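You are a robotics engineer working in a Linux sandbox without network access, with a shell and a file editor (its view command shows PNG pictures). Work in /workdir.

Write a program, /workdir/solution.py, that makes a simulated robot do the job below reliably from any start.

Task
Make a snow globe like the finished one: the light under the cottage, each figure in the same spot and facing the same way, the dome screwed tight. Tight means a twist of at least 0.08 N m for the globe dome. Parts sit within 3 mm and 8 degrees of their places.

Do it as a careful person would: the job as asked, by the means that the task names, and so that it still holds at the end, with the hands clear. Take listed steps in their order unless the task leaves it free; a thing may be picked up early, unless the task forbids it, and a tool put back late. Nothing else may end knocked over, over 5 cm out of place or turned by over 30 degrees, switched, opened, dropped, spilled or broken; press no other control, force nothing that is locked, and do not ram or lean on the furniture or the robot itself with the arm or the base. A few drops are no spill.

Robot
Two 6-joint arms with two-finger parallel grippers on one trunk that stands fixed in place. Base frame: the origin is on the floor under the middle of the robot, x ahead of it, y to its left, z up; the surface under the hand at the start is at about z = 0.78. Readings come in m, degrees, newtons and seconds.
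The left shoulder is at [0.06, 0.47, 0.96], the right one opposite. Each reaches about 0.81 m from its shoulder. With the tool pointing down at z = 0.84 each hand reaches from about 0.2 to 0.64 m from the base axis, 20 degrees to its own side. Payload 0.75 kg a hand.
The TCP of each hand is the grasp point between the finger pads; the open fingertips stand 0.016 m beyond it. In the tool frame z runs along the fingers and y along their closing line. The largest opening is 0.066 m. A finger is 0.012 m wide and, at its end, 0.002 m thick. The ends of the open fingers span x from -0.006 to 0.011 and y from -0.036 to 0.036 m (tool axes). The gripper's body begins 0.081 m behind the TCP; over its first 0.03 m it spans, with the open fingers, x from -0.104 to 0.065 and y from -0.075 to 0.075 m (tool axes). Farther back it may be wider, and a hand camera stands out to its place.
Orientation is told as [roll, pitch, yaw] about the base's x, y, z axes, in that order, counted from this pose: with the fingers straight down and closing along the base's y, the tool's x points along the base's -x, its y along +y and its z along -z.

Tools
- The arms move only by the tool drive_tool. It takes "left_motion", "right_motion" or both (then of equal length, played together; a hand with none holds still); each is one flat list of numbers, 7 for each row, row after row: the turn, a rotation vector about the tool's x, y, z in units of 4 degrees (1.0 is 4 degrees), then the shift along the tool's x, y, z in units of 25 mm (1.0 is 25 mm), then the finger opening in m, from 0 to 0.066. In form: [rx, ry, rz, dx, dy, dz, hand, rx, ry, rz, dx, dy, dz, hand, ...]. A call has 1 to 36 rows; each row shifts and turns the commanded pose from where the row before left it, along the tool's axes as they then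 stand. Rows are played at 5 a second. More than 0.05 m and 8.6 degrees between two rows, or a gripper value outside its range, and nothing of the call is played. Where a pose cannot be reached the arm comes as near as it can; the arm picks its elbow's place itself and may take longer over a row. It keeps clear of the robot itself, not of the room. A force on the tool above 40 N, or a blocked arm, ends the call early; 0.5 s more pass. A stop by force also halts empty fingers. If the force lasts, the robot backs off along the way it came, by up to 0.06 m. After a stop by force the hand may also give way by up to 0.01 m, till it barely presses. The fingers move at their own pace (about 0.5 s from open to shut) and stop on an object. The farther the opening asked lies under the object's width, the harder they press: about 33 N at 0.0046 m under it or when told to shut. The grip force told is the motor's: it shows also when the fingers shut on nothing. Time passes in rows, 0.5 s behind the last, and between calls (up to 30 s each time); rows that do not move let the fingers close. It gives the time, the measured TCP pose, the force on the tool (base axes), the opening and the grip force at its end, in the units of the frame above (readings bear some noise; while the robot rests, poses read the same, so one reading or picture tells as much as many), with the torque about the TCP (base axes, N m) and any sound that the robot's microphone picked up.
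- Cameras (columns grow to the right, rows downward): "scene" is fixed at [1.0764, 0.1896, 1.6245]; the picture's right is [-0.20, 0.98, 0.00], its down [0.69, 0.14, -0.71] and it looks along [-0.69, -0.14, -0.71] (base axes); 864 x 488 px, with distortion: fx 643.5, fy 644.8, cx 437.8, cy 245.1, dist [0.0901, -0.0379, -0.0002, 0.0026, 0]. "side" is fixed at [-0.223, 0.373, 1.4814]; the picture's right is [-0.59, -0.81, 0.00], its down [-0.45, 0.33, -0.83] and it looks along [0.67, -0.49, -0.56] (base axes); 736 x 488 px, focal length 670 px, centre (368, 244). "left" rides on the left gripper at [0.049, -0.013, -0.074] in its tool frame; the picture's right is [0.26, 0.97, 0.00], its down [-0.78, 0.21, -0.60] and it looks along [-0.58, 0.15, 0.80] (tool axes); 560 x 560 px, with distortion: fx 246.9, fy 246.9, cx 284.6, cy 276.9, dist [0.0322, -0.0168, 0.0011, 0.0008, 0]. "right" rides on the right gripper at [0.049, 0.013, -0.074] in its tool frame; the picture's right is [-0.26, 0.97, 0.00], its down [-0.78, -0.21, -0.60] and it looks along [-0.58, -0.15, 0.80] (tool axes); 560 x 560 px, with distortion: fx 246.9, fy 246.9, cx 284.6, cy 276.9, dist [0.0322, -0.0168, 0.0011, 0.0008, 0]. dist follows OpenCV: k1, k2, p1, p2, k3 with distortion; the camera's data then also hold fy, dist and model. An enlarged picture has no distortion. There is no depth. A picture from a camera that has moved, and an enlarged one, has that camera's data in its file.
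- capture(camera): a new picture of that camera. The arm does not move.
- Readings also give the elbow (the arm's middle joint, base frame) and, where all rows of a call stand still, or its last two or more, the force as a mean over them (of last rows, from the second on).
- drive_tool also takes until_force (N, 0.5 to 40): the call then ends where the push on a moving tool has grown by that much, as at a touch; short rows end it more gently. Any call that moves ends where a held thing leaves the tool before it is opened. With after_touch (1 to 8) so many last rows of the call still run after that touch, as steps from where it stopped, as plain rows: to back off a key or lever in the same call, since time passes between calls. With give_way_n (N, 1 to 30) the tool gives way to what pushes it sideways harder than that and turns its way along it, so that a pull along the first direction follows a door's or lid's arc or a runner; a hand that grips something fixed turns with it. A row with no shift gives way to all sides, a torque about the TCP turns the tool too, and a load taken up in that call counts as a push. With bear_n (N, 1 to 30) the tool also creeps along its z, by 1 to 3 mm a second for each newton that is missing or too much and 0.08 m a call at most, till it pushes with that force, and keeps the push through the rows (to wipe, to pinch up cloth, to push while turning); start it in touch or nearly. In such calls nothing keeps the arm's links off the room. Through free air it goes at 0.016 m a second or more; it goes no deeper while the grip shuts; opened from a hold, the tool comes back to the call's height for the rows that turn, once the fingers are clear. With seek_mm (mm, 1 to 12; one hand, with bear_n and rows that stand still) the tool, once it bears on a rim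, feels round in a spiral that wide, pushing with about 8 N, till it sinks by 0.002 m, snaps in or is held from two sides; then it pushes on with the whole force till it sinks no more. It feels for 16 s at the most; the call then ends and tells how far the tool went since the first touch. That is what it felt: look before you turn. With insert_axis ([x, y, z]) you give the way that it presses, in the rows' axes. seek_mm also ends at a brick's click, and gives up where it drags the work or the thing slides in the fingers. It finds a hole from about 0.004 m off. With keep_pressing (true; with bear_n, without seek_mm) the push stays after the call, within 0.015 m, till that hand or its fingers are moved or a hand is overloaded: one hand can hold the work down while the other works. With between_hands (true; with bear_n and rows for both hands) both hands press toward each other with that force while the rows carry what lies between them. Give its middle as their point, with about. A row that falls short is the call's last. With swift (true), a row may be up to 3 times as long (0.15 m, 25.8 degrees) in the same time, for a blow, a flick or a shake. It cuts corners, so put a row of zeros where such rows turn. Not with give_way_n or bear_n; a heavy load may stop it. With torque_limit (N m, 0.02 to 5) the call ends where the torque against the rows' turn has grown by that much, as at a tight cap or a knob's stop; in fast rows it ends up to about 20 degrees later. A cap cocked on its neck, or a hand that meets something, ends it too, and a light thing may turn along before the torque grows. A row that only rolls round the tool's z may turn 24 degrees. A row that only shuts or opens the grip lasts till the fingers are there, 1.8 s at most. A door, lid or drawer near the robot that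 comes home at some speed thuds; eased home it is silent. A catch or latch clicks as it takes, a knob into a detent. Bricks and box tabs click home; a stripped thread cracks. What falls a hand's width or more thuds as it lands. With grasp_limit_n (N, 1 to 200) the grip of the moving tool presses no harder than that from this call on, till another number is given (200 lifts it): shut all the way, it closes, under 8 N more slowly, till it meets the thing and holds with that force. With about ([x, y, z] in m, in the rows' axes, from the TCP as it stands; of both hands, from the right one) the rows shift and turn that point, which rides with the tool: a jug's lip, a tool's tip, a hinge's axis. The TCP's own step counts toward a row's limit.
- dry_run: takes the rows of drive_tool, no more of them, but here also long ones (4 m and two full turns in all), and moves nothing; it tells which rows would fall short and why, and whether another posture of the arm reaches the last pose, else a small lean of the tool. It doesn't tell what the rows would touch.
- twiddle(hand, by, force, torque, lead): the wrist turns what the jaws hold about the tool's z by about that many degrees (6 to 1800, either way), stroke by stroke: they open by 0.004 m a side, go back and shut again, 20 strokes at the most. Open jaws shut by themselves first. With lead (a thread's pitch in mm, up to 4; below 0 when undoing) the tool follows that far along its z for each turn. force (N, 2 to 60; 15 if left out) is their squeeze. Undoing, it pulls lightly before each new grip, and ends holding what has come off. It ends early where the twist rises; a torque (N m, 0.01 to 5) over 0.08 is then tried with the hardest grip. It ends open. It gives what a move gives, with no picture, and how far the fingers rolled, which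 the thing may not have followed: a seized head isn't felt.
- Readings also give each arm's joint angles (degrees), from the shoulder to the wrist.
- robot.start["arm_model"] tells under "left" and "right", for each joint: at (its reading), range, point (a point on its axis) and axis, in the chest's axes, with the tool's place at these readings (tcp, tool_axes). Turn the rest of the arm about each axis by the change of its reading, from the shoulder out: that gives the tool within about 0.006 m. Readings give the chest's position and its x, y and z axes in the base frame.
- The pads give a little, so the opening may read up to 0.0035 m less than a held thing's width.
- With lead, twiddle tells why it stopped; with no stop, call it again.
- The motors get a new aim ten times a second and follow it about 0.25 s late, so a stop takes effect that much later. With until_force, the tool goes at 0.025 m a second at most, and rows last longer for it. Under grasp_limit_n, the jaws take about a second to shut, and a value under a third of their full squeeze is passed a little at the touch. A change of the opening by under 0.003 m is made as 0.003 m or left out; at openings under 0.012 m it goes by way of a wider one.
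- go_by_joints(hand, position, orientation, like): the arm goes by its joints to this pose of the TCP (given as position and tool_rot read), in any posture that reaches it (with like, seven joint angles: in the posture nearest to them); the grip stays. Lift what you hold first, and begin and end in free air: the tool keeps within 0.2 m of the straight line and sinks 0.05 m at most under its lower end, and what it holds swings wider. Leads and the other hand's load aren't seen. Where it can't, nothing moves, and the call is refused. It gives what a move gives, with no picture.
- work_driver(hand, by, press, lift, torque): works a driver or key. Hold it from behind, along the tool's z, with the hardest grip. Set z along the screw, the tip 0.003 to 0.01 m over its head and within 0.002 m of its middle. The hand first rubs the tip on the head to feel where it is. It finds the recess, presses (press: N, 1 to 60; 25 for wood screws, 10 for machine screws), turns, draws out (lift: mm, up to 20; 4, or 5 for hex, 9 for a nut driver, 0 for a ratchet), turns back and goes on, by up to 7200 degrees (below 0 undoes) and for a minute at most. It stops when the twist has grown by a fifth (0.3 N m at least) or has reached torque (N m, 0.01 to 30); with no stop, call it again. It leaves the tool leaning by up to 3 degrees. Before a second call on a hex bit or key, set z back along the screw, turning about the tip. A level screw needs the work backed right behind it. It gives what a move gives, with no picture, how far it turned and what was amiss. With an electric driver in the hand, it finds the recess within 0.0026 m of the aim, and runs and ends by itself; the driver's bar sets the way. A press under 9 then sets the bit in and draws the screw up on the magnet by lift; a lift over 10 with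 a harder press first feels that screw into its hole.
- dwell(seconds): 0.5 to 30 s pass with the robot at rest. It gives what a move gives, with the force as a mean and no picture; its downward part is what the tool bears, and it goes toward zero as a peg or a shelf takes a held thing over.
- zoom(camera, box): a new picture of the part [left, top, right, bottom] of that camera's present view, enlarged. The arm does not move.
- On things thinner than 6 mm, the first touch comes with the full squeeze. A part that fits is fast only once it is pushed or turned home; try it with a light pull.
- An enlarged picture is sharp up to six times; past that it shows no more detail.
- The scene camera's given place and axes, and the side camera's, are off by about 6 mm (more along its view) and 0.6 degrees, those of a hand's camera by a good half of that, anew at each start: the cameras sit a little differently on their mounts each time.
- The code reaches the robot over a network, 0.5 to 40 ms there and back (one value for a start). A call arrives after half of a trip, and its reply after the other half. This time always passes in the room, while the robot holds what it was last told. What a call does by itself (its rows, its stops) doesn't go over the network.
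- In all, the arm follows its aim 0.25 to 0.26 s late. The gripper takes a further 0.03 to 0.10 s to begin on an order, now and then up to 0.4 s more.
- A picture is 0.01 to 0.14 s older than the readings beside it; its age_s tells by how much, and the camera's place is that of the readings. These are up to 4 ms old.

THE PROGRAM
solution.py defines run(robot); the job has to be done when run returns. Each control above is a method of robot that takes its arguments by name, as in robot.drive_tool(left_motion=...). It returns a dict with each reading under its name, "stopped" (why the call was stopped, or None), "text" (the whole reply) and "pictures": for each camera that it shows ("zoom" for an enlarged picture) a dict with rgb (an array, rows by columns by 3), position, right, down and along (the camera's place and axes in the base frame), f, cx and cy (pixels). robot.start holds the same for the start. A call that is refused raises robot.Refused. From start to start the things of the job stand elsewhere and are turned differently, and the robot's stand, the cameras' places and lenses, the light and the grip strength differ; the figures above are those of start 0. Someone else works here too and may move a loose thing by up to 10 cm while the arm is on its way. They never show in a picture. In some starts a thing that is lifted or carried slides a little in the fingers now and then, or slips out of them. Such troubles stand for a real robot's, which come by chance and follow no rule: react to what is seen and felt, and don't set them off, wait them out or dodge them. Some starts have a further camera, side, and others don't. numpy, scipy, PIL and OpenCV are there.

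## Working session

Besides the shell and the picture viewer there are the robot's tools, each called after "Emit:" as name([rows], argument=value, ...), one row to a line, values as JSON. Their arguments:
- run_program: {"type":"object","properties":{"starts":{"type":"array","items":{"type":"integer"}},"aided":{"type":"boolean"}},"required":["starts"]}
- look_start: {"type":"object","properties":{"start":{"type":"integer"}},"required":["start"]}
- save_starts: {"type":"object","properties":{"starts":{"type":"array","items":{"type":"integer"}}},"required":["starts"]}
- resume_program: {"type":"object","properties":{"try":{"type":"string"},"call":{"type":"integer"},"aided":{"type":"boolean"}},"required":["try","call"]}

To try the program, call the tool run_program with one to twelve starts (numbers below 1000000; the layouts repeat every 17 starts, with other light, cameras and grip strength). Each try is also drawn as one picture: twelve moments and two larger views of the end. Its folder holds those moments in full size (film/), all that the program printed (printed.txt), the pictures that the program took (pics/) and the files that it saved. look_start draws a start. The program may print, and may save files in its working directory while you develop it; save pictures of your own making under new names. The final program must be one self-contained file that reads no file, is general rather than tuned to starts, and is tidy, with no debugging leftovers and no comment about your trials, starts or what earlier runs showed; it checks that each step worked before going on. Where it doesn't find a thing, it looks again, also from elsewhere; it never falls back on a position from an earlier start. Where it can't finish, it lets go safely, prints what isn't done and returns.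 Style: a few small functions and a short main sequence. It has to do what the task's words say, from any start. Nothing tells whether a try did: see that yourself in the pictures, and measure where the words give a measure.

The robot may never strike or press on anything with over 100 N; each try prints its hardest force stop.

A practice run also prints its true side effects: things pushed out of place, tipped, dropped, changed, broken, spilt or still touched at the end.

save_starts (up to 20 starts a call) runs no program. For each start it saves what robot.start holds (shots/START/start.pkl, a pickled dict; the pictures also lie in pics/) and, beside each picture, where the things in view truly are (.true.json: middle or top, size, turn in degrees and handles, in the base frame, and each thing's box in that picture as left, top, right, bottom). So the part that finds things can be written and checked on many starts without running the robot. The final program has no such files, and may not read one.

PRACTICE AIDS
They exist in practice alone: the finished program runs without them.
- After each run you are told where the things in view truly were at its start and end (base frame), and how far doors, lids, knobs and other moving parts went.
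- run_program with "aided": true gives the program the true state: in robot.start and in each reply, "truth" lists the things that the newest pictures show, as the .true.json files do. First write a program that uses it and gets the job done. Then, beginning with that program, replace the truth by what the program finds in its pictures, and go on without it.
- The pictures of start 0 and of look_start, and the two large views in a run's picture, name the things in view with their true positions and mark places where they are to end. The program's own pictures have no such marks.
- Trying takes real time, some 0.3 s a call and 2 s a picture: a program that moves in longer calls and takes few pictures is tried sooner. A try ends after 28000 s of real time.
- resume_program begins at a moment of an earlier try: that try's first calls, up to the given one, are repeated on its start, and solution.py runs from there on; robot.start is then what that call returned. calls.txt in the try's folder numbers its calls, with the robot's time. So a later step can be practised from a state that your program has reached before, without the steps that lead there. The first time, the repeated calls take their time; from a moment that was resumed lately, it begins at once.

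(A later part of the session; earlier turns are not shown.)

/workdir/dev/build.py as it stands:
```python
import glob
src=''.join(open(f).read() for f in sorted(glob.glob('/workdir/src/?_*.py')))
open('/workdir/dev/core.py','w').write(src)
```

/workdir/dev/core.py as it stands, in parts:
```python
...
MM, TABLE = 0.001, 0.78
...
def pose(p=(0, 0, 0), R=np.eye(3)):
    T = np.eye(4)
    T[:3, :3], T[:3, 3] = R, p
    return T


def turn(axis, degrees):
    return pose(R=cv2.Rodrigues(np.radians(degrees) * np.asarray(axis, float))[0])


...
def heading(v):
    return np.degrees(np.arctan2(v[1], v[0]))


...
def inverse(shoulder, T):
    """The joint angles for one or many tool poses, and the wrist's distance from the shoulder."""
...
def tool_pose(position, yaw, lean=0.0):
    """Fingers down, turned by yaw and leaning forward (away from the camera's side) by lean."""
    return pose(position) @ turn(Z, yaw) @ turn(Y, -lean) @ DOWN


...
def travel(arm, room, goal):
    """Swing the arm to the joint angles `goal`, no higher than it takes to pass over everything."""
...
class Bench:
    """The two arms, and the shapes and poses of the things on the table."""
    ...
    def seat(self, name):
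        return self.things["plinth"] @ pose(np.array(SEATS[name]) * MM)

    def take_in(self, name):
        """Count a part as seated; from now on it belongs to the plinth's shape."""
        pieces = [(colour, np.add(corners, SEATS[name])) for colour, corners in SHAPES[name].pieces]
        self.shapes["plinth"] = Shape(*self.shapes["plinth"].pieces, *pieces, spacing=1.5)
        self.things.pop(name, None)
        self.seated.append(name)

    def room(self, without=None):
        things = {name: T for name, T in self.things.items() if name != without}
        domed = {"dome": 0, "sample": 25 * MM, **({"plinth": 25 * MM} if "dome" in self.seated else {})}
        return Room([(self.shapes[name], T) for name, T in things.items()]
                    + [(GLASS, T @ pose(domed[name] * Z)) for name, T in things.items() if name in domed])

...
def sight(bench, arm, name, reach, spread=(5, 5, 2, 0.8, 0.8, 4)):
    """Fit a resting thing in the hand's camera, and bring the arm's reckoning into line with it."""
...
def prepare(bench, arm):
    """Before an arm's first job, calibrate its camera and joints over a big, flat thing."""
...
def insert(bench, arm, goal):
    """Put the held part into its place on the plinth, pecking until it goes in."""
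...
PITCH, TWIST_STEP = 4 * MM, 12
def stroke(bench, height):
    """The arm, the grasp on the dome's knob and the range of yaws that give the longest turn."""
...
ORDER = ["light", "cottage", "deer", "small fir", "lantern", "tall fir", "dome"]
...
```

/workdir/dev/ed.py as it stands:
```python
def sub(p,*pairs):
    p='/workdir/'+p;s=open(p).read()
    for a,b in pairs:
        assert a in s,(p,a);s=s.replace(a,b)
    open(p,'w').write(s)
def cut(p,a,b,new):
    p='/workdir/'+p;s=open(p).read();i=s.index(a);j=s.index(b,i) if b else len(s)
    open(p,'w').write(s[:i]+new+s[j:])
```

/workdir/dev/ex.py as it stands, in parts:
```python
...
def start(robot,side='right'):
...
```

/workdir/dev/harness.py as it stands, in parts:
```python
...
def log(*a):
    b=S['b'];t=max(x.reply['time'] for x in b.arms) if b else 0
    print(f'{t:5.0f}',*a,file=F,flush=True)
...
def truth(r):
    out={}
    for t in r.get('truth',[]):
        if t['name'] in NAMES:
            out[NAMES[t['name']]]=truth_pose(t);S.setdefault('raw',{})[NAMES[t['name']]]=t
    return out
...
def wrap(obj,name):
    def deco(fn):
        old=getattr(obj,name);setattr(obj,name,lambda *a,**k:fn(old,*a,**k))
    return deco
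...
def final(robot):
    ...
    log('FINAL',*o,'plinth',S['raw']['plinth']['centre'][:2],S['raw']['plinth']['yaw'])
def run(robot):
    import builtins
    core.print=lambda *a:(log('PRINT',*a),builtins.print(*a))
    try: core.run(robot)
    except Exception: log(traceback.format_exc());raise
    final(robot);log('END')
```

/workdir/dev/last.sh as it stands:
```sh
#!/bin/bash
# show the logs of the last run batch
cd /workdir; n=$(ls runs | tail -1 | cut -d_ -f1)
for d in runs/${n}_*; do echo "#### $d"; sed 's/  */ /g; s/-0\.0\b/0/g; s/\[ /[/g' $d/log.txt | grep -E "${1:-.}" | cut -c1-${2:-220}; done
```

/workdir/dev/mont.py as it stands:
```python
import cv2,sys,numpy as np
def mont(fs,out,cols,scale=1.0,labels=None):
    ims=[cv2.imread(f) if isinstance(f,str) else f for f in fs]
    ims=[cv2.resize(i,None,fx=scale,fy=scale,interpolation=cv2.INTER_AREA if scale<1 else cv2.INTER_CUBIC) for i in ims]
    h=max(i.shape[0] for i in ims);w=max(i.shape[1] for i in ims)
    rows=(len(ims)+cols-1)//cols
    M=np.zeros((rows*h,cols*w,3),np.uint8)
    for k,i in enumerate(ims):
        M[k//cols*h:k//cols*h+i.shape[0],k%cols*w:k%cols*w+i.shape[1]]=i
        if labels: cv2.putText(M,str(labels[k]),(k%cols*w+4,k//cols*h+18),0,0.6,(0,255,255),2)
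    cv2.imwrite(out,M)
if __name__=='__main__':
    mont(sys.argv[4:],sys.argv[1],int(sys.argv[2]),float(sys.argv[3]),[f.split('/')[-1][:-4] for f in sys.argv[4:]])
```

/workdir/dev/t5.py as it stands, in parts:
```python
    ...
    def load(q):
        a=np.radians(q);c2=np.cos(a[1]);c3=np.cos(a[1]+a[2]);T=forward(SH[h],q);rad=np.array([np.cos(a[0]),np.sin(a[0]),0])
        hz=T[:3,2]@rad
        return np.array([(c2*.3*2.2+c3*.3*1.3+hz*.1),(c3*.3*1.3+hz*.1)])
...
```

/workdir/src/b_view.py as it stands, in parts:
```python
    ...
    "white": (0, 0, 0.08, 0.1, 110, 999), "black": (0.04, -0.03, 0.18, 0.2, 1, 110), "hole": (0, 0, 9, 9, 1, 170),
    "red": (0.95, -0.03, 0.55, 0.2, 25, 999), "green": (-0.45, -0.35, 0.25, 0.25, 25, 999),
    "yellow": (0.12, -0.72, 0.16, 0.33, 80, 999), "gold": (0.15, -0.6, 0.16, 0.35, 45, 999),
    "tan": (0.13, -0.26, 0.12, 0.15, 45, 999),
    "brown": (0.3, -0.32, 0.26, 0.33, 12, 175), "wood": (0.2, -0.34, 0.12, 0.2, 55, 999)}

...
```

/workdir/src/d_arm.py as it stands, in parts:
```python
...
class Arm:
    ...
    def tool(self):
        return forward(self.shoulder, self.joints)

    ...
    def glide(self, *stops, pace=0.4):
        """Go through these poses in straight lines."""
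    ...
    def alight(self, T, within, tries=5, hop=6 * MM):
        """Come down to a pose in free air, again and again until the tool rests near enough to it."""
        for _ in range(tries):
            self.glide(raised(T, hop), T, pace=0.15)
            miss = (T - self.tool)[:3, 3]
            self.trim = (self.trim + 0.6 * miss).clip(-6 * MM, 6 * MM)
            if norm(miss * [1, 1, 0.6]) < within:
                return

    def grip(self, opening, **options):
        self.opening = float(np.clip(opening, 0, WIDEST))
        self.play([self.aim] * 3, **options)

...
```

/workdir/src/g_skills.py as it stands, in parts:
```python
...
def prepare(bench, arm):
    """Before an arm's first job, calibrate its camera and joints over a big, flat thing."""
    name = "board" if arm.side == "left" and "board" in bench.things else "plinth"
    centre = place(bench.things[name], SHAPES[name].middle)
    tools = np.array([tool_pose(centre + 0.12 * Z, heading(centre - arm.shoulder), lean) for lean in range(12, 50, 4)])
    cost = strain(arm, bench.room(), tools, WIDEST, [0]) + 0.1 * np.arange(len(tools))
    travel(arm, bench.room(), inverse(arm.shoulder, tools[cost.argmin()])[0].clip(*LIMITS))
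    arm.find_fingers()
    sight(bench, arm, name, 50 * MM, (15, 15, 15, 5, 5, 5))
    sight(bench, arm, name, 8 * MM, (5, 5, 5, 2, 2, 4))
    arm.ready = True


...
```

Emit:
run_program(starts=[103], aided=true)

```text
start 103: the program crashed; ended at 790 s after 387 calls; force stops 0; side effects: globe dome is still touched; picture: runs/024_start103/film.png
truly, at the start (base frame, m): globe plinth middle [0.428, -0.128, 0.798], turned -92.0 degrees; button light middle [0.292, -0.185, 0.792], turned 123.0 degrees; toy cottage middle [0.356, -0.009, 0.816], turned 164.0 degrees; tall fir middle [0.482, -0.025, 0.818], turned -92.0 degrees; small fir middle [0.419, 0.087, 0.807], turned -104.0 degrees; toy deer middle [0.282, 0.046, 0.81], turned -91.0 degrees; toy lantern middle [0.353, 0.1, 0.819], turned -91.0 degrees; globe dome middle [0.396, -0.314, 0.85], turned -113.0 degrees; figure board middle [0.317, 0.045, 0.788], turned -91.0 degrees; clear wrapper middle [0.587, -0.028, 0.785], its own corners [[0.553, -0.024, 0.78], [0.561, -0.049, 0.78], [0.62, -0.025, 0.78], [0.615, -0.011, 0.781]], 72% lying open; paste spatula middle [0.676, -0.106, 0.787], turned -147.0 degrees; fine paintbrush middle [0.65, -0.05, 0.783], turned 23.0 degrees; small sorting dish middle [0.625, -0.29, 0.793], turned -90.0 degrees; soft dusting brush middle [0.524, -0.41, 0.785], turned -87.0 degrees; finished snow globe middle [0.367, -0.495, 0.863], turned -106.0 degrees; flat paintbrush middle [0.559, -0.4, 0.785], turned -82.0 degrees
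truly, at the end (base frame, m): globe plinth middle [0.43, -0.128, 0.798], turned -164.0 degrees; button light middle [0.436, -0.149, 0.817], turned 140.0 degrees; toy cottage middle [0.435, -0.149, 0.833], turned -164.0 degrees; tall fir middle [0.466, -0.125, 0.845], turned 54.0 degrees; small fir middle [0.397, -0.145, 0.833], turned 14.0 degrees; toy deer middle [0.435, -0.097, 0.83], turned -164.0 degrees; toy lantern middle [0.4, -0.104, 0.839], turned -170.0 degrees; globe dome middle [0.429, -0.128, 0.881], turned -128.0 degrees; clear wrapper middle [0.587, -0.028, 0.785], its own corners [[0.553, -0.024, 0.78], [0.561, -0.049, 0.78], [0.62, -0.025, 0.78], [0.615, -0.011, 0.781]], 72% lying open; paste spatula middle [0.676, -0.106, 0.787], turned -147.0 degrees; figure board middle [0.317, 0.045, 0.788], turned -91.0 degrees; fine paintbrush middle [0.65, -0.05, 0.783], turned 23.0 degrees; small sorting dish middle [0.625, -0.29, 0.793], turned -90.0 degrees; flat paintbrush middle [0.559, -0.4, 0.785], turned -82.0 degrees; soft dusting brush middle [0.524, -0.41, 0.785], turned -87.0 degrees; snow paint jar lid middle [0.73, -0.3, 0.838], turned -130.0 degrees
the cottage is not where it was
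the tall fir does not sit in its place
Traceback (most recent call last):
  File "/workdir/dev/harness.py", line 110, in run
    try: core.run(robot)
         ~~~~~~~~^^^^^^^
  File "/workdir/dev/core.py", line 1150, in run
    screw(bench)
    ~~~~~^^^^^^^
  File "/workdir/dev/core.py", line 1097, in screw
    sight(bench, arm, "plinth", 11 * MM, (5, 5, 2, 1, 1, 10))
    ~~~~~^^^^^^^^^^^^^^^^^^^^^^^^^^^^^^^^^^^^^^^^^^^^^^^^^^^^
  File "/workdir/dev/harness.py", line 22, in <lambda>
    old=getattr(obj,name);setattr(obj,name,lambda *a,**k:fn(old,*a,**k))
                                                         ~~^^^^^^^^^^^^
  File "/workdir/dev/harness.py", line 38, in _
    try: return old(bench,arm,name,reach,*a)
                ~~~^^^^^^^^^^^^^^^^^^^^^^^^^
  File "/workdir/dev/core.py", line 900, in sight
    raise Trouble(f"the {name} is not where it was")
core.Trouble: the plinth is not where it was
```

```bash
cd /workdir && dev/last.sh 'SURVEY|==|PRINT|TRUE|SEAT|twists|gap|deer|!!' 260 | cut -c1-420 | grep -v File | head -80;  dev/last.sh ' v[0-9]+ plinth' 120| tail -12
```

```text
#### runs/024_start103
 9 SURVEY v10 sam 51 0.395,-0.512,1 y4 | pli 67 0.453,-0.134,1 y-91 | dom 70 0.423,-0.325,1 | boa 82 0.336,0.043,1 y89 | cot 94 0.379,-0.013,16 y165 | tal 91 0.507,-0.029,0 | sma 77 0.441,0.084,0 | lan 68 0.374,0.097,6 | dee 74 0.302,0.043,6 y-91 | lig 69 0.31
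 9 == light right lean [11.0 10.0] w 0.016 from [0.315, -0.194, 0.78] to seat 0.0s
 53 gap 14.8 F 17.4 miss [0.0 -0.8 0.1] trim [-1.0 0.3 -1.1]
 102 before letting go TRUE rel [-0.8 1.0 0] yaw -44 tilt 1 pl [0.428, -0.128] -92.0
 102 after TRUE rel [-0.8 0 0] yaw -44 tilt 0 pl [0.428, -0.128] -92.0
 104 v21 SEAT light 0.68 [-0.4 -0.4 -0.2] tilt 0.3 yaw -0.1
 111 == cottage right lean [11.0 10.0] w 0.038 from [0.379, -0.013, 0.796] to seat 0.1s
 127 PRINT the cottage is not where it was
 132 SURVEY v24 cot 86 0.344,0.040,16 y163
 132 == cottage right lean [10.0 10.0] w 0.031 from [0.344, 0.04, 0.796] to seat 0.0s
 159 gap 30.2 F 18.4 miss [0.9 0.5 1.0] trim [-0.3 0.5 2.6]
 198 before letting go TRUE rel [0.2 1.0 0.5] yaw 1 tilt 1 pl [0.428, -0.128] -92.0
 198 after TRUE rel [0.2 0.0 -0.5] yaw 0 tilt 0 pl [0.428, -0.128] -92.0
 199 v32 SEAT cottage 0.69 [0.1 0.2 -1.2] tilt 1.1 yaw -0.4
 206 == deer right lean [9.0 10.0] w 0.008 from [0.302, 0.043, 0.786] to seat 0.1s
 213 v33 deer 0.72 shift [-5.4 1.2] [0.0 0.0 1.6 0.5 0.3 -0.5]
 222 v34 deer 0.73 shift [-0.1 0.5] [0.0 0.0 0.7 0.7 -0.2 -0.1]
 227 gap 7.6 F 19.8 miss [-0.4 -0.1 1.4] trim [-0.9 0.0 0.4]
 268 before letting go TRUE rel [-0.8 0.5 -0.1] yaw 0 tilt 1 pl [0.428, -0.128] -92.0
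 268 after TRUE rel [-0.8 0.5 -0.1] yaw 0 tilt 0 pl [0.428, -0.128] -92.0
 270 v41 SEAT deer 0.71 [-0.3 0.3 0.7] tilt 0.4 yaw 0.1
 277 == small fir left lean [11.0 10.0] w 0.0218 from [0.441, 0.084, 0.78] to [0.28, -0.1, 0.78] 1.3s
 303 gap 20.2 F 18.9 miss [-0.3 0.7 0.7] trim [0.5 0.3 -0.1]
 327 before letting go TRUE rel [-57.9 -182.9 -25.2] yaw -86 tilt 0 pl [0.428, -0.128] -92.0
 327 after TRUE rel [-58.9 -182.9 -26.2] yaw -86 tilt 0 pl [0.428, -0.128] -92.0
 336 == small fir right lean [10.0 10.0] w 0.0218 from [0.28, -0.1, 0.78] to seat 0.1s
 359 gap 20.9 F 18.0 miss [1.0 1.4 0.4] trim [-1.8 -0.4 -1.4]
 396 before letting go TRUE rel [-1.3 1.2 -0.3] yaw 179 tilt 2 pl [0.428, -0.128] -92.0
 396 after TRUE rel [-0.3 0.3 -0.3] yaw 179 tilt 0 pl [0.428, -0.128] -92.0
 398 v53 SEAT small fir 0.64 [0.3 0 0.4] tilt 0.2 yaw -0.2
 405 == lantern right lean [20.0 20.0] w 0.014 from [0.374, 0.097, 0.786] to seat 0.1s
 433 gap 12.6 F 17.0 miss [0.4 0.4 -0.8] trim [1.0 0.8 5.1]
 481 before letting go TRUE rel [0.0 0.8 -0.3] yaw 0 tilt 0 pl [0.428, -0.128] -92.0
 481 after TRUE rel [0.0 0.8 -0.3] yaw 0 tilt 0 pl [0.428, -0.128] -92.0
 482 v62 SEAT lantern 0.87 [0.4 0.6 -0.6] tilt 0.4 yaw -0.1
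 490 == tall fir right lean [10.0 10.0] w 0.0258 from [0.507, -0.029, 0.78] to seat 0.0s
 521 gap 24.1 F 18.1 miss [-2.7 0.8 -4.9] trim [2.2 1.0 6.0]
 571 before letting go TRUE rel [-9.4 3.4 15.7] yaw -134 tilt 1 pl [0.428, -0.128] -92.0
 571 after TRUE rel [-8.4 2.5 9.7] yaw -134 tilt 0 pl [0.428, -0.128] -92.0
 573 v70 SEAT tall fir 0.20 [0.9 -0.3 -1.8] tilt 0.9 yaw 0.4
 578 PRINT the tall fir does not sit in its place
 602 SURVEY v73 tal MISS18 | tal MISS0 | tal MISS31 | tal 87 0.464,-0.092,36
 602 == tall fir right lean [10.0 10.0] w 0.0258 from [0.464, -0.092, 0.816] to seat 0.0s
 628 gap 24.5 F 19.0 miss [1.1 -2.3 -0.8] trim [0 0.9 2.2]
 680 before letting go TRUE rel [-0.3 0.7 0.7] yaw -135 tilt 0 pl [0.429, -0.126] -92.0
 680 after TRUE rel [-0.3 -0.3 -0.3] yaw -135 tilt 0 pl [0.429, -0.126] -92.0
 682 v82 SEAT tall fir 0.58 [-0.4 0 0.4] tilt 0.2 yaw 0.3
 691 == dome right lean [11.0 10.0] w 0.0262 from [0.423, -0.325, 0.781] to seat 0.1s
 706 gap 24.8 F 18.2 miss [0.6 -0.3 0.8] trim [0.3 1.0 -1.0]
 751 before letting go TRUE rel [0 0.0 6.5] yaw 83 tilt 0 pl [0.429, -0.126] -92.0
 751 after TRUE rel [0 0.0 6.5] yaw 83 tilt 0 pl [0.429, -0.126] -92.0
 772 gap 24.8 F 19.3 miss [0.3 0.1 -1.8] trim [0.9 1.7 2.1]
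 650 v78 plinth 0.59 shift [0.7 0.3] held 0.46 moved 2.6,0.6 rel [1.1 0.8 12.3] tilt [-0.4 1.0] Fz 3.3 miss [0.6 -1.2 -0
 662 v79 plinth 0.58 shift [0.3 0.0] held 0.44 moved 0.4,0.1 rel [-2.4 3.9 9.9] tilt [0.2 0.1] Fz 1.4 miss [0.3 -1.8 0.6
 673 v80 plinth 0.61 shift [0.5 0.1] held 0.45 moved 0.4,0.3 rel [-0.3 0.3 5.1] tilt [0.0 0.3] Fz 4.2 miss [-0.5 -1.0 -1
 682 v81 plinth 0.57 shift [-0.9 -2.2] [0.0 0.0 0.1 0.1 0.2 -1.2]
 718 v85 plinth 0.48 shift [-3.5 3.3] held 0.69 moved 1.9,0.2 rel [-1.8 -5.5 105.5] tilt [-0.7 0.5] Fz -8.7 miss [0.6 -0
 724 v86 plinth 0.48 shift [-0.4 0.3] held 0.68 moved 0.5,0.1 rel [-0.9 0.5 91.5] tilt [-0.6 0.0] Fz 7.5 miss [1.0 -0.1 
 733 v87 plinth 0.42 shift [0.5 0.3] held 0.64 moved 0.3,0.2 rel [0.8 -1.2 44.8] tilt [-0.1 0.2] Fz 3.9 miss [-0.5 -0.9 
 736 v88 plinth 0.37 shift [-0.1 0.4] held 0.55 moved 0.5,0.0 rel [0.3 0.1 18.4] tilt [-0.2 0.0] Fz 5.8 miss [0.4 0.1 0.
 746 v89 plinth 0.41 shift [0.3 -0.1] held 0.45 moved 1.6,0.9 rel [0.2 -0.1 6.9] tilt [0.1 -0.1] Fz 9.3 miss [-0.2 0.5 -
 762 v90 plinth 0.35 shift [-2.3 0.7] [0.0 0.0 -0.2 -0.1 -0.6 -0.4]
 767 v91 plinth 0.33 shift [0.1 0.2] [0.0 0.0 0.3 0.1 -0.2 0]
 790 v92 plinth 0.19 shift [0.0 0.0] [-1.7 0.7 3.6 0.5 0.8 5.3]
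```

```bash
cd /workdir && R=runs/024_start103; dev/last.sh ' v(6[3-9]|70) ' 230; python3 dev/mont.py dev/m1.png 4 0.68 $R/v06[3-9]* $R/v07[1]* $R/v09[0-2]* $R/v089*; sed -n '/ 49[0-9]\.[0-9] s/,/ 57[0-9]\.[0-9] s/p' $R/calls.txt | awk '{printf "%s:%s:%s ",$1,$2,substr($4,1,2)}'; grep -n " 75[0-9]\.[0-9] s" $R/calls.txt
```

```text
#### runs/024_start103
 496 v63 tall fir 0.74 shift [-1.2 3.4] [0.0 0.0 0.8 0.5 0.1 -4.3]
 506 v64 tall fir 0.64 shift [0.5 0.0] [0.0 0.0 -1.2 0.1 -0.1 0.5]
 535 v65 plinth 0.65 shift [-2.8 -4.8] held 0.24 moved 15.6,19.1 rel [20.9 -2.6 74.4] tilt [-18.5 0.1] Fz -1.5 miss [-2.7 0.8 -4.9] then [-40.5 -72.4 106.4]
 545 v66 plinth 0.56 shift [1.1 0] held 0.31 moved 14.5,19.5 rel [-6.2 2.9 34.8] tilt [18.9 -0.8] Fz 5.6 miss [1.2 0.5 3.3] then [0.0 0.0 0.0]
 554 v67 plinth 0.46 shift [0.6 -0.5] held 0.27 moved 0.3,0.4 rel [-1.5 -0.3 16.8] tilt [0.1 0] Fz 5.1 miss [-0.2 2.0 0.6] then [0.0 0.0 0.0]
 565 v68 plinth 0.45 shift [0.1 0.3] held 0.26 moved 0.5,1.1 rel [0.6 0.8 3.3] tilt [0.3 -0.7] Fz 4.5 miss [-1.5 1.3 -2.0] then [2.0 -2.1 -7.2]
 573 v69 plinth 0.57 shift [-0.4 -0.7] [0.0 0.0 1.0 0.1 -0.1 0.1]
 573 v70 SEAT tall fir 0.20 [0.9 -0.3 -1.8] tilt 0.9 yaw 0.4
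249:495.7:dr 250:495.8:zo 251:497.5:dr 252:502.2:dr 253:506.0:dr 254:506.0:zo 255:509.1:dr 256:512.8:dr 257:516.4:dr 258:519.4:dr 259:521.1:dr 260:524.9:dr 261:527.8:dr 262:535.1:dr 263:535.1:zo 264:541.6:dr 265:545.0:dr 266:545.0:zo 267:550.7:dr 268:554.0:dr 269:554.1:zo 270:558.0:dr 271:559.9:dr 272:563.1:dr 273:564.7:dr 274:564.7:zo 275:566.9:dr 276:567.7:dr 277:569.5:dr 278:571.4:dr 367:367 751.0 s drive_tool
368:368 752.4 s drive_tool
369:369 756.1 s drive_tool
```

View /workdir/dev/m1.png

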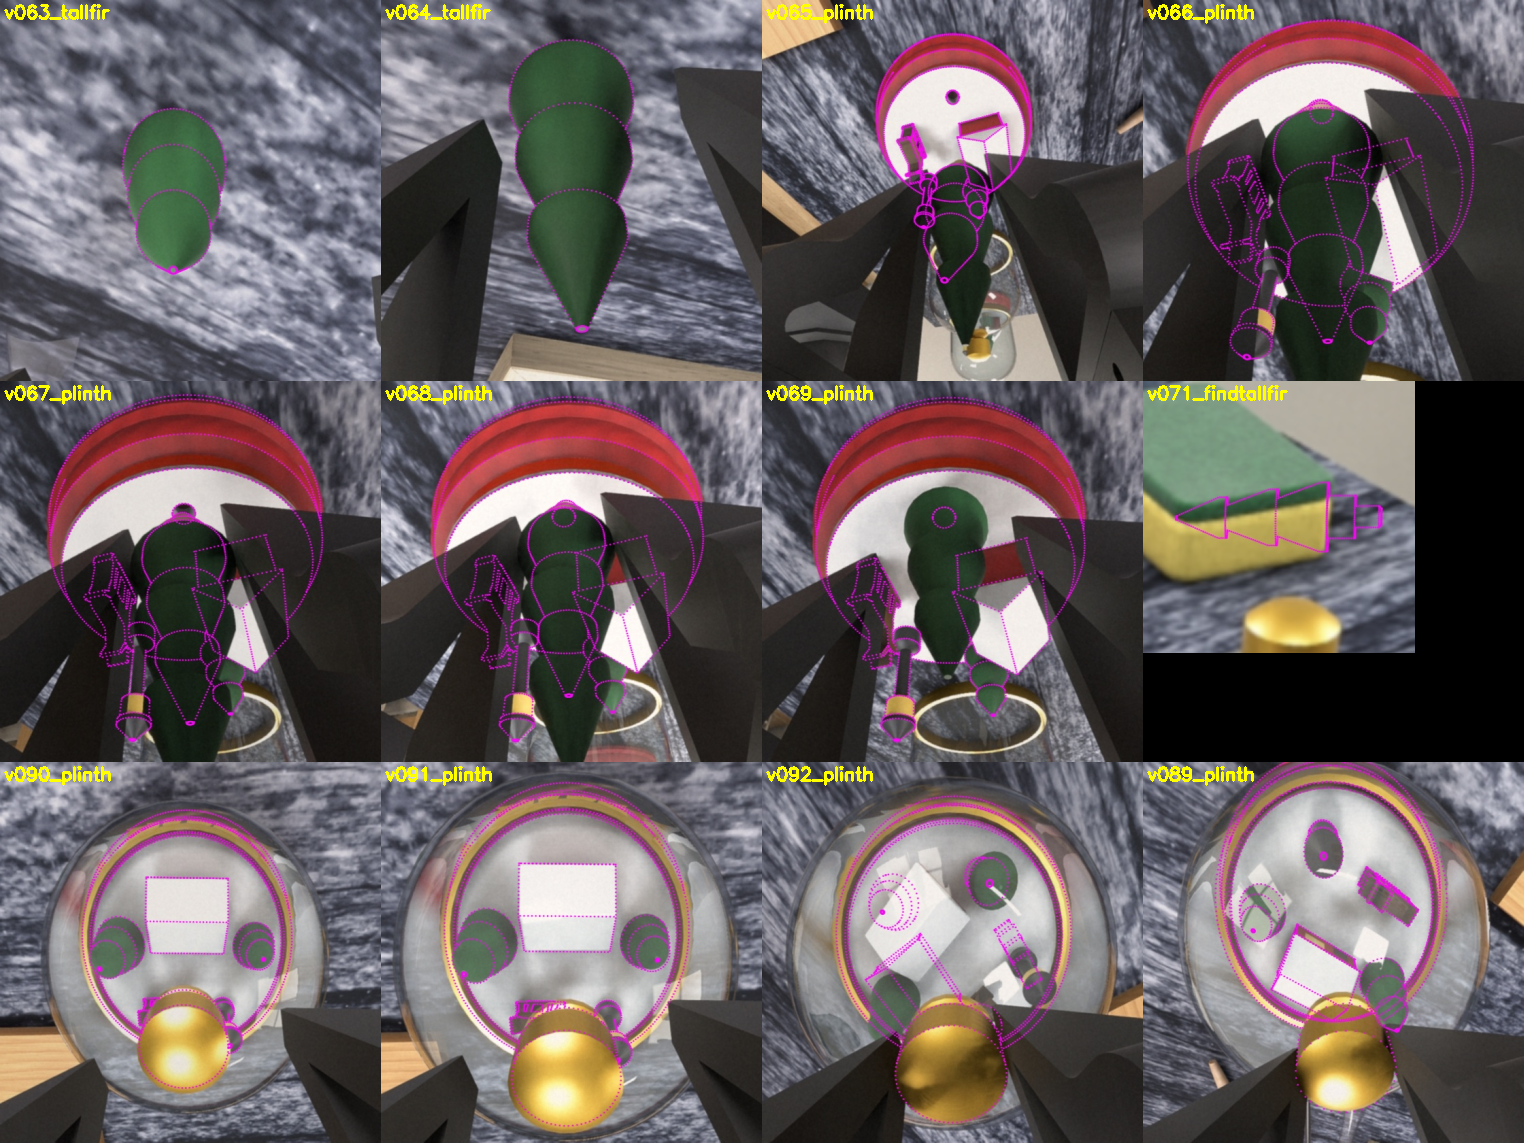

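```bash
cd /workdir/dev && python3 - <<'E'
from ed import *
cut('dev/harness.py',"def run(robot)",None,'''# ---- dumps and checkpoints
import copy
S['calls']=0;S['holds']=[];S['lags']=[]
class Counting:
    def __init__(s,r): s.r=r;s.start=r.start;s.Refused=r.Refused
    def __getattr__(s,k):
        def f(**a):
            S['calls']+=1;r=getattr(s.r,k)(**a)
            if k=='zoom': S['pic']=r['pictures']['zoom']
            return r
        return f
@wrap(core,'check_hold')
def _(old,arm,view,others):
    d=dict(load=arm.load,png=cv2.imencode('.jpg',S['pic']['rgb'],[1,97])[1],pic={k:v for k,v in S['pic'].items() if k!='rgb'},frame=view.frame.copy(),tool=arm.tool,held=arm.held,gap=arm.gap,
           plinth=others[1][1] if len(others)>1 else None,seated=list(S['b'].seated),truth=arm.reply.get('truth'),n=N[0]+1)
    S['holds'].append(d);old(arm,view,others);d['after']=arm.held
@wrap(core.Arm,'follow')
def _(old,arm,path,*a,**k):
    before=arm.read.copy();old(arm,path,*a,**k);S['lags'].append((arm.side,arm.load,arm.aim.copy(),arm.read.copy(),arm.way.copy(),before,arm.reply[arm.side+'_ft_force']))
def checkpoint(bench,tag):
    st=dict(things=copy.deepcopy(bench.things),seated=list(bench.seated),arms=[{k:copy.deepcopy(v) for k,v in vars(a).items() if k not in('robot','lens')} for a in bench.arms],calls=S['calls'])
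    for a in st['arms']: a['reply']={k:v for k,v in a['reply'].items() if k!='pictures'}
    pickle.dump(st,open(f"cp{S['calls']}.pkl",'wb'));log('CP',S['calls'],tag)
@wrap(core,'survey')
def _(old,bench): checkpoint(bench,'survey');old(bench)
@wrap(core,'screw')
def _(old,bench,*a): checkpoint(bench,'screw');return old(bench,*a)
def resume(robot,folder,call):
    """make the next Bench take over the state at that checkpoint"""
    import dv
    robot.start['pictures']={c:dv.load(f'/workdir/runs/{folder}/pics/000_{c}') for c in('scene','left','right')}
    robot.start.setdefault('arm_model',pickle.load(open('/workdir/shots/0/start.pkl','rb'))['arm_model'])
    S['calls']=call;f=f'/workdir/runs/{folder}/cp{call}.pkl'
    if not os.path.exists(f): return
    st=pickle.load(open(f,'rb'))
    @wrap(core.Bench,'__init__')
    def _(old,self,robot):
        old(self,robot)
        for n in st['seated']: self.take_in(n)
        self.things=st['things']
        for a,d in zip(self.arms,st['arms']): vars(a).update(d)
def run(robot,main=None):
    import builtins
    core.print=lambda *a:(log('PRINT',*a),builtins.print(*a))
    try: (main or core.run)(Counting(robot))
    except Exception: log(traceback.format_exc());raise
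    finally:
        if S.get('tw'): log(' twists',S['tw'])
        pickle.dump((S['holds'],S['lags']),open('dump.pkl','wb'))
    final(robot);log('END')
''')
sub('src/b_view.py',('"green": (-0.45, -0.35, 0.25, 0.25, 25, 999)','"green": (-0.42, -0.33, 0.27, 0.26, 9, 999)'),('"brown": (0.3, -0.32, 0.26, 0.33, 12, 175)','"brown": (0.3, -0.32, 0.26, 0.33, 9, 175)'))
sub('src/d_arm.py',('.clip(-6 * MM, 6 * MM)','.clip(-7 * MM, np.array([7, 7, 14]) * MM)'))
E
python3 build.py; cd ..; cat > solution.py <<'E'
import sys
sys.path.insert(0,'/workdir/dev')
import harness
from harness import *
def main(robot):
    b=Bench(robot)
    for n in ORDER: b.take_in(n)
    b.things['sample']=pose([.395,-.512,.78]);b.things['board']=pose([.336,.043,.78])@turn(Z,89);b.things['plinth']=pose([.454,-.132,.78])@turn(Z,-91)
    arm,grasp,yaws=stroke(b,.0065);arm.shoulder+=[.025,-.006,0];prepare(b,arm)
    height=.0065;start=heading(b.things['plinth'][:,0])
    target=lambda yaw,above=0: pose(b.seat("dome")[:3,3]+(height+above)*Z)@turn(Z,start+yaw)@grasp
    arm.opening=.05;travel(arm,b.room(),inverse(arm.shoulder,target(yaws[0],.02))[0]);sight(b,arm,'plinth',.025)
    arm.alight(target(yaws[0]),.0012,tries=3);sight(b,arm,'plinth',.005);arm.alight(target(yaws[0]),.0012,tries=2)
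    def tell(tag):
        r=arm.reply;truth(r);d,p=S['raw']['dome'],S['raw']['plinth']
        log(tag,'F',r['right_ft_force'],'M',r['right_torque'],'off',(arm.tool-target(0))[:3,3]/MM,'tilt',arm.tool[:2,2]*57,'dome',d['yaw'],d['tilt'],d['centre'],'pl',p['yaw'],p['tilt'],p['centre'])
    tell('open');arm.grip(0,grasp_limit_n=20);tell('shut');log('CALL',S['calls'])
    for k,yaw in enumerate(yaws[1:13]):
        height-=PITCH*12/360
        arm.glide(target(yaw,-.003 if k<6 else -.009),pace=.51);tell(k)
def run(robot):
    resume(robot,'024_start103',369);harness.run(robot,main)
E
```

```text
(no output)
```

Emit:
resume_program(try="024_start103", call=369, aided=true)

```text
start 103: the program crashed; ended at 775 s after 8 calls; force stops 0; side effects: globe dome is still touched; picture: runs/025_start103/film.png
truly, at the start (base frame, m): globe plinth middle [0.428, -0.128, 0.798], turned -92.0 degrees; button light middle [0.292, -0.185, 0.792], turned 123.0 degrees; toy cottage middle [0.356, -0.009, 0.816], turned 164.0 degrees; tall fir middle [0.482, -0.025, 0.818], turned -92.0 degrees; small fir middle [0.419, 0.087, 0.807], turned -104.0 degrees; toy deer middle [0.282, 0.046, 0.81], turned -91.0 degrees; toy lantern middle [0.353, 0.1, 0.819], turned -91.0 degrees; globe dome middle [0.396, -0.314, 0.85], turned -113.0 degrees; figure board middle [0.317, 0.045, 0.788], turned -91.0 degrees; clear wrapper middle [0.587, -0.028, 0.785], its own corners [[0.553, -0.024, 0.78], [0.561, -0.049, 0.78], [0.62, -0.025, 0.78], [0.615, -0.011, 0.781]], 72% lying open; paste spatula middle [0.676, -0.106, 0.787], turned -147.0 degrees; fine paintbrush middle [0.65, -0.05, 0.783], turned 23.0 degrees; small sorting dish middle [0.625, -0.29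, 0.793], turned -90.0 degrees; soft dusting brush middle [0.524, -0.41, 0.785], turned -87.0 degrees; finished snow globe middle [0.367, -0.495, 0.863], turned -106.0 degrees; flat paintbrush middle [0.559, -0.4, 0.785], turned -82.0 degrees
truly, at the end (base frame, m): globe plinth middle [0.43, -0.125, 0.798], turned -92.0 degrees; button light middle [0.452, -0.126, 0.817], turned -148.0 degrees; toy cottage middle [0.452, -0.127, 0.832], turned -92.0 degrees; tall fir middle [0.439, -0.09, 0.844], turned 126.0 degrees; small fir middle [0.436, -0.162, 0.833], turned 86.0 degrees; toy deer middle [0.402, -0.111, 0.83], turned -92.0 degrees; toy lantern middle [0.399, -0.146, 0.839], turned -97.0 degrees; globe dome middle [0.43, -0.125, 0.882], turned -11.0 degrees; clear wrapper middle [0.587, -0.028, 0.785], its own corners [[0.553, -0.024, 0.78], [0.561, -0.049, 0.78], [0.62, -0.025, 0.78], [0.615, -0.011, 0.781]], 72% lying open; paste spatula middle [0.676, -0.106, 0.787], turned -147.0 degrees; figure board middle [0.317, 0.045, 0.788], turned -91.0 degrees; fine paintbrush middle [0.65, -0.05, 0.783], turned 23.0 degrees; small sorting dish middle [0.625, -0.29, 0.793], turned -90.0 degrees; flat paintbrush middle [0.559, -0.4, 0.785], turned -82.0 degrees; soft dusting brush middle [0.524, -0.41, 0.785], turned -87.0 degrees; snow paint jar lid middle [0.73, -0.3, 0.838], turned -130.0 degrees
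Traceback (most recent call last):
  File "solution.py", line 22, in run
    resume(robot,'024_start103',369);harness.run(robot,main)
                                     ~~~~~~~~~~~^^^^^^^^^^^^
  File "/workdir/dev/harness.py", line 151, in run
    try: (main or core.run)(Counting(robot))
         ~~~~~~~~~~~~~~~~~~^^^^^^^^^^^^^^^^^
  File "solution.py", line 9, in main
    arm,grasp,yaws=stroke(b,.0065);arm.shoulder+=[.025,-.006,0];prepare(b,arm)
                                                                ~~~~~~~^^^^^^^
  File "/workdir/dev/core.py", line 958, in prepare
    sight(bench, arm, name, 50 * MM, (15, 15, 15, 5, 5, 5))
    ~~~~~^^^^^^^^^^^^^^^^^^^^^^^^^^^^^^^^^^^^^^^^^^^^^^^^^^
  File "/workdir/dev/harness.py", line 22, in <lambda>
    old=getattr(obj,name);setattr(obj,name,lambda *a,**k:fn(old,*a,**k))
                                                         ~~^^^^^^^^^^^^
  File "/workdir/dev/harness.py", line 38, in _
    try: return old(bench,arm,name,reach,*a)
                ~~~^^^^^^^^^^^^^^^^^^^^^^^^^
  File "/workdir/dev/core.py", line 900, in sight
    raise Trouble(f"the {name} is not where it was")
core.Trouble: the plinth is not where it was
```

```bash
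cd /workdir && dev/last.sh . 260
```

```text
#### runs/025_start103
 774 fingers [-7.3 -14.3 4.6] 0.32 [-7.2 -13.8 4.6] 0.41 [-7.4 -14.1 4.4] 0.42 rival 0.43
 774 v1 plinth 0.07 shift [0.0 0.0] [31.8 42.4 -0.9 -2.1 0.9 -7.4]
 774 Traceback (most recent call last):
 File "/workdir/dev/harness.py", line 151, in run
 try: (main or core.run)(Counting(robot))
 ~~~~~~~~~~~~~~~~~~^^^^^^^^^^^^^^^^^
 File "solution.py", line 9, in main
 arm,grasp,yaws=stroke(b,.0065);arm.shoulder+=[.025,-.006,0];prepare(b,arm)
 ~~~~~~~^^^^^^^
 File "/workdir/dev/core.py", line 958, in prepare
 sight(bench, arm, name, 50 * MM, (15, 15, 15, 5, 5, 5))
 ~~~~~^^^^^^^^^^^^^^^^^^^^^^^^^^^^^^^^^^^^^^^^^^^^^^^^^^
 File "/workdir/dev/harness.py", line 22, in <lambda>
 old=getattr(obj,name);setattr(obj,name,lambda *a,**k:fn(old,*a,**k))
 ~~^^^^^^^^^^^^
 File "/workdir/dev/harness.py", line 38, in _
 try: return old(bench,arm,name,reach,*a)
 ~~~^^^^^^^^^^^^^^^^^^^^^^^^^
 File "/workdir/dev/core.py", line 900, in sight
 raise Trouble(f"the {name} is not where it was")
core.Trouble: the plinth is not where it was
```

```bash
cd /workdir/dev && python3 - <<'E'
from ed import *
sub('src/g_skills.py',('''    tools = np.array([tool_pose(centre + 0.12 * Z, heading(centre - arm.shoulder), lean) for lean in range(12, 50, 4)])
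''','''    tools = np.array([tool_pose(centre + height * Z, heading(centre - arm.shoulder), lean)
                      for height in ((0.2,) if "dome" in bench.seated else (0.12, 0.15)) for lean in range(12, 50, 4)])
'''))
E
python3 build.py
```

```text
(no output)
```

Emit:
resume_program(try="024_start103", call=369, aided=true)

```text
start 103: the program crashed; ended at 767 s after 8 calls; force stops 0; side effects: none; picture: runs/026_start103/film.png
truly, at the start (base frame, m): globe plinth middle [0.428, -0.128, 0.798], turned -92.0 degrees; button light middle [0.292, -0.185, 0.792], turned 123.0 degrees; toy cottage middle [0.356, -0.009, 0.816], turned 164.0 degrees; tall fir middle [0.482, -0.025, 0.818], turned -92.0 degrees; small fir middle [0.419, 0.087, 0.807], turned -104.0 degrees; toy deer middle [0.282, 0.046, 0.81], turned -91.0 degrees; toy lantern middle [0.353, 0.1, 0.819], turned -91.0 degrees; globe dome middle [0.396, -0.314, 0.85], turned -113.0 degrees; figure board middle [0.317, 0.045, 0.788], turned -91.0 degrees; clear wrapper middle [0.587, -0.028, 0.785], its own corners [[0.553, -0.024, 0.78], [0.561, -0.049, 0.78], [0.62, -0.025, 0.78], [0.615, -0.011, 0.781]], 72% lying open; paste spatula middle [0.676, -0.106, 0.787], turned -147.0 degrees; fine paintbrush middle [0.65, -0.05, 0.783], turned 23.0 degrees; small sorting dish middle [0.625, -0.29, 0.793], turned -90.0 degrees; soft dusting brush middle [0.524, -0.41, 0.785], turned -87.0 degrees; finished snow globe middle [0.367, -0.495, 0.863], turned -106.0 degrees; flat paintbrush middle [0.559, -0.4, 0.785], turned -82.0 degrees
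truly, at the end (base frame, m): globe plinth middle [0.429, -0.126, 0.798], turned -92.0 degrees; toy cottage middle [0.451, -0.127, 0.832], turned -92.0 degrees; tall fir middle [0.438, -0.09, 0.844], turned 126.0 degrees; small fir middle [0.435, -0.162, 0.833], turned 86.0 degrees; toy deer middle [0.401, -0.111, 0.83], turned -92.0 degrees; toy lantern middle [0.398, -0.146, 0.839], turned -98.0 degrees; globe dome middle [0.429, -0.126, 0.882], turned -9.0 degrees; clear wrapper middle [0.587, -0.028, 0.785], its own corners [[0.553, -0.024, 0.78], [0.561, -0.049, 0.78], [0.62, -0.025, 0.78], [0.615, -0.011, 0.781]], 72% lying open; paste spatula middle [0.676, -0.106, 0.787], turned -147.0 degrees; figure board middle [0.317, 0.045, 0.788], turned -91.0 degrees; fine paintbrush middle [0.65, -0.05, 0.783], turned 23.0 degrees; small sorting dish middle [0.625, -0.29, 0.793], turned -90.0 degrees; flat paintbrush middle [0.559, -0.4, 0.785], turned -82.0 degrees; soft dusting brush middle [0.524, -0.41, 0.785], turned -87.0 degrees; snow paint jar lid middle [0.73, -0.3, 0.838], turned -130.0 degrees; snow paint jar middle [0.73, -0.3, 0.808], turned -130.0 degrees
Traceback (most recent call last):
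  File "solution.py", line 22, in run
    resume(robot,'024_start103',369);harness.run(robot,main)
                                     ~~~~~~~~~~~^^^^^^^^^^^^
  File "/workdir/dev/harness.py", line 151, in run
    try: (main or core.run)(Counting(robot))
         ~~~~~~~~~~~~~~~~~~^^^^^^^^^^^^^^^^^
  File "solution.py", line 9, in main
    arm,grasp,yaws=stroke(b,.0065);arm.shoulder+=[.025,-.006,0];prepare(b,arm)
                                                                ~~~~~~~^^^^^^^
  File "/workdir/dev/core.py", line 959, in prepare
    sight(bench, arm, name, 50 * MM, (15, 15, 15, 5, 5, 5))
    ~~~~~^^^^^^^^^^^^^^^^^^^^^^^^^^^^^^^^^^^^^^^^^^^^^^^^^^
  File "/workdir/dev/harness.py", line 22, in <lambda>
    old=getattr(obj,name);setattr(obj,name,lambda *a,**k:fn(old,*a,**k))
                                                         ~~^^^^^^^^^^^^
  File "/workdir/dev/harness.py", line 38, in _
    try: return old(bench,arm,name,reach,*a)
                ~~~^^^^^^^^^^^^^^^^^^^^^^^^^
  File "/workdir/dev/core.py", line 900, in sight
    raise Trouble(f"the {name} is not where it was")
core.Trouble: the plinth is not where it was
```

```bash
cd /workdir && dev/last.sh . 260 | head -40
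```

```text
#### runs/026_start103
 767 fingers [-6.3 4.9 -8.7] 0.48 [-6.0 5.4 -8.6] 0.51 [-6.5 4.9 -8.6] 0.00 rival 0.44
 767 v1 plinth 0.07 shift [0.0 0.0] [51.9 -24.2 -1.7 0.2 0.1 -1.1]
 767 Traceback (most recent call last):
 File "/workdir/dev/harness.py", line 151, in run
 try: (main or core.run)(Counting(robot))
 ~~~~~~~~~~~~~~~~~~^^^^^^^^^^^^^^^^^
 File "solution.py", line 9, in main
 arm,grasp,yaws=stroke(b,.0065);arm.shoulder+=[.025,-.006,0];prepare(b,arm)
 ~~~~~~~^^^^^^^
 File "/workdir/dev/core.py", line 959, in prepare
 sight(bench, arm, name, 50 * MM, (15, 15, 15, 5, 5, 5))
 ~~~~~^^^^^^^^^^^^^^^^^^^^^^^^^^^^^^^^^^^^^^^^^^^^^^^^^^
 File "/workdir/dev/harness.py", line 22, in <lambda>
 old=getattr(obj,name);setattr(obj,name,lambda *a,**k:fn(old,*a,**k))
 ~~^^^^^^^^^^^^
 File "/workdir/dev/harness.py", line 38, in _
 try: return old(bench,arm,name,reach,*a)
 ~~~^^^^^^^^^^^^^^^^^^^^^^^^^
 File "/workdir/dev/core.py", line 900, in sight
 raise Trouble(f"the {name} is not where it was")
core.Trouble: the plinth is not where it was
```

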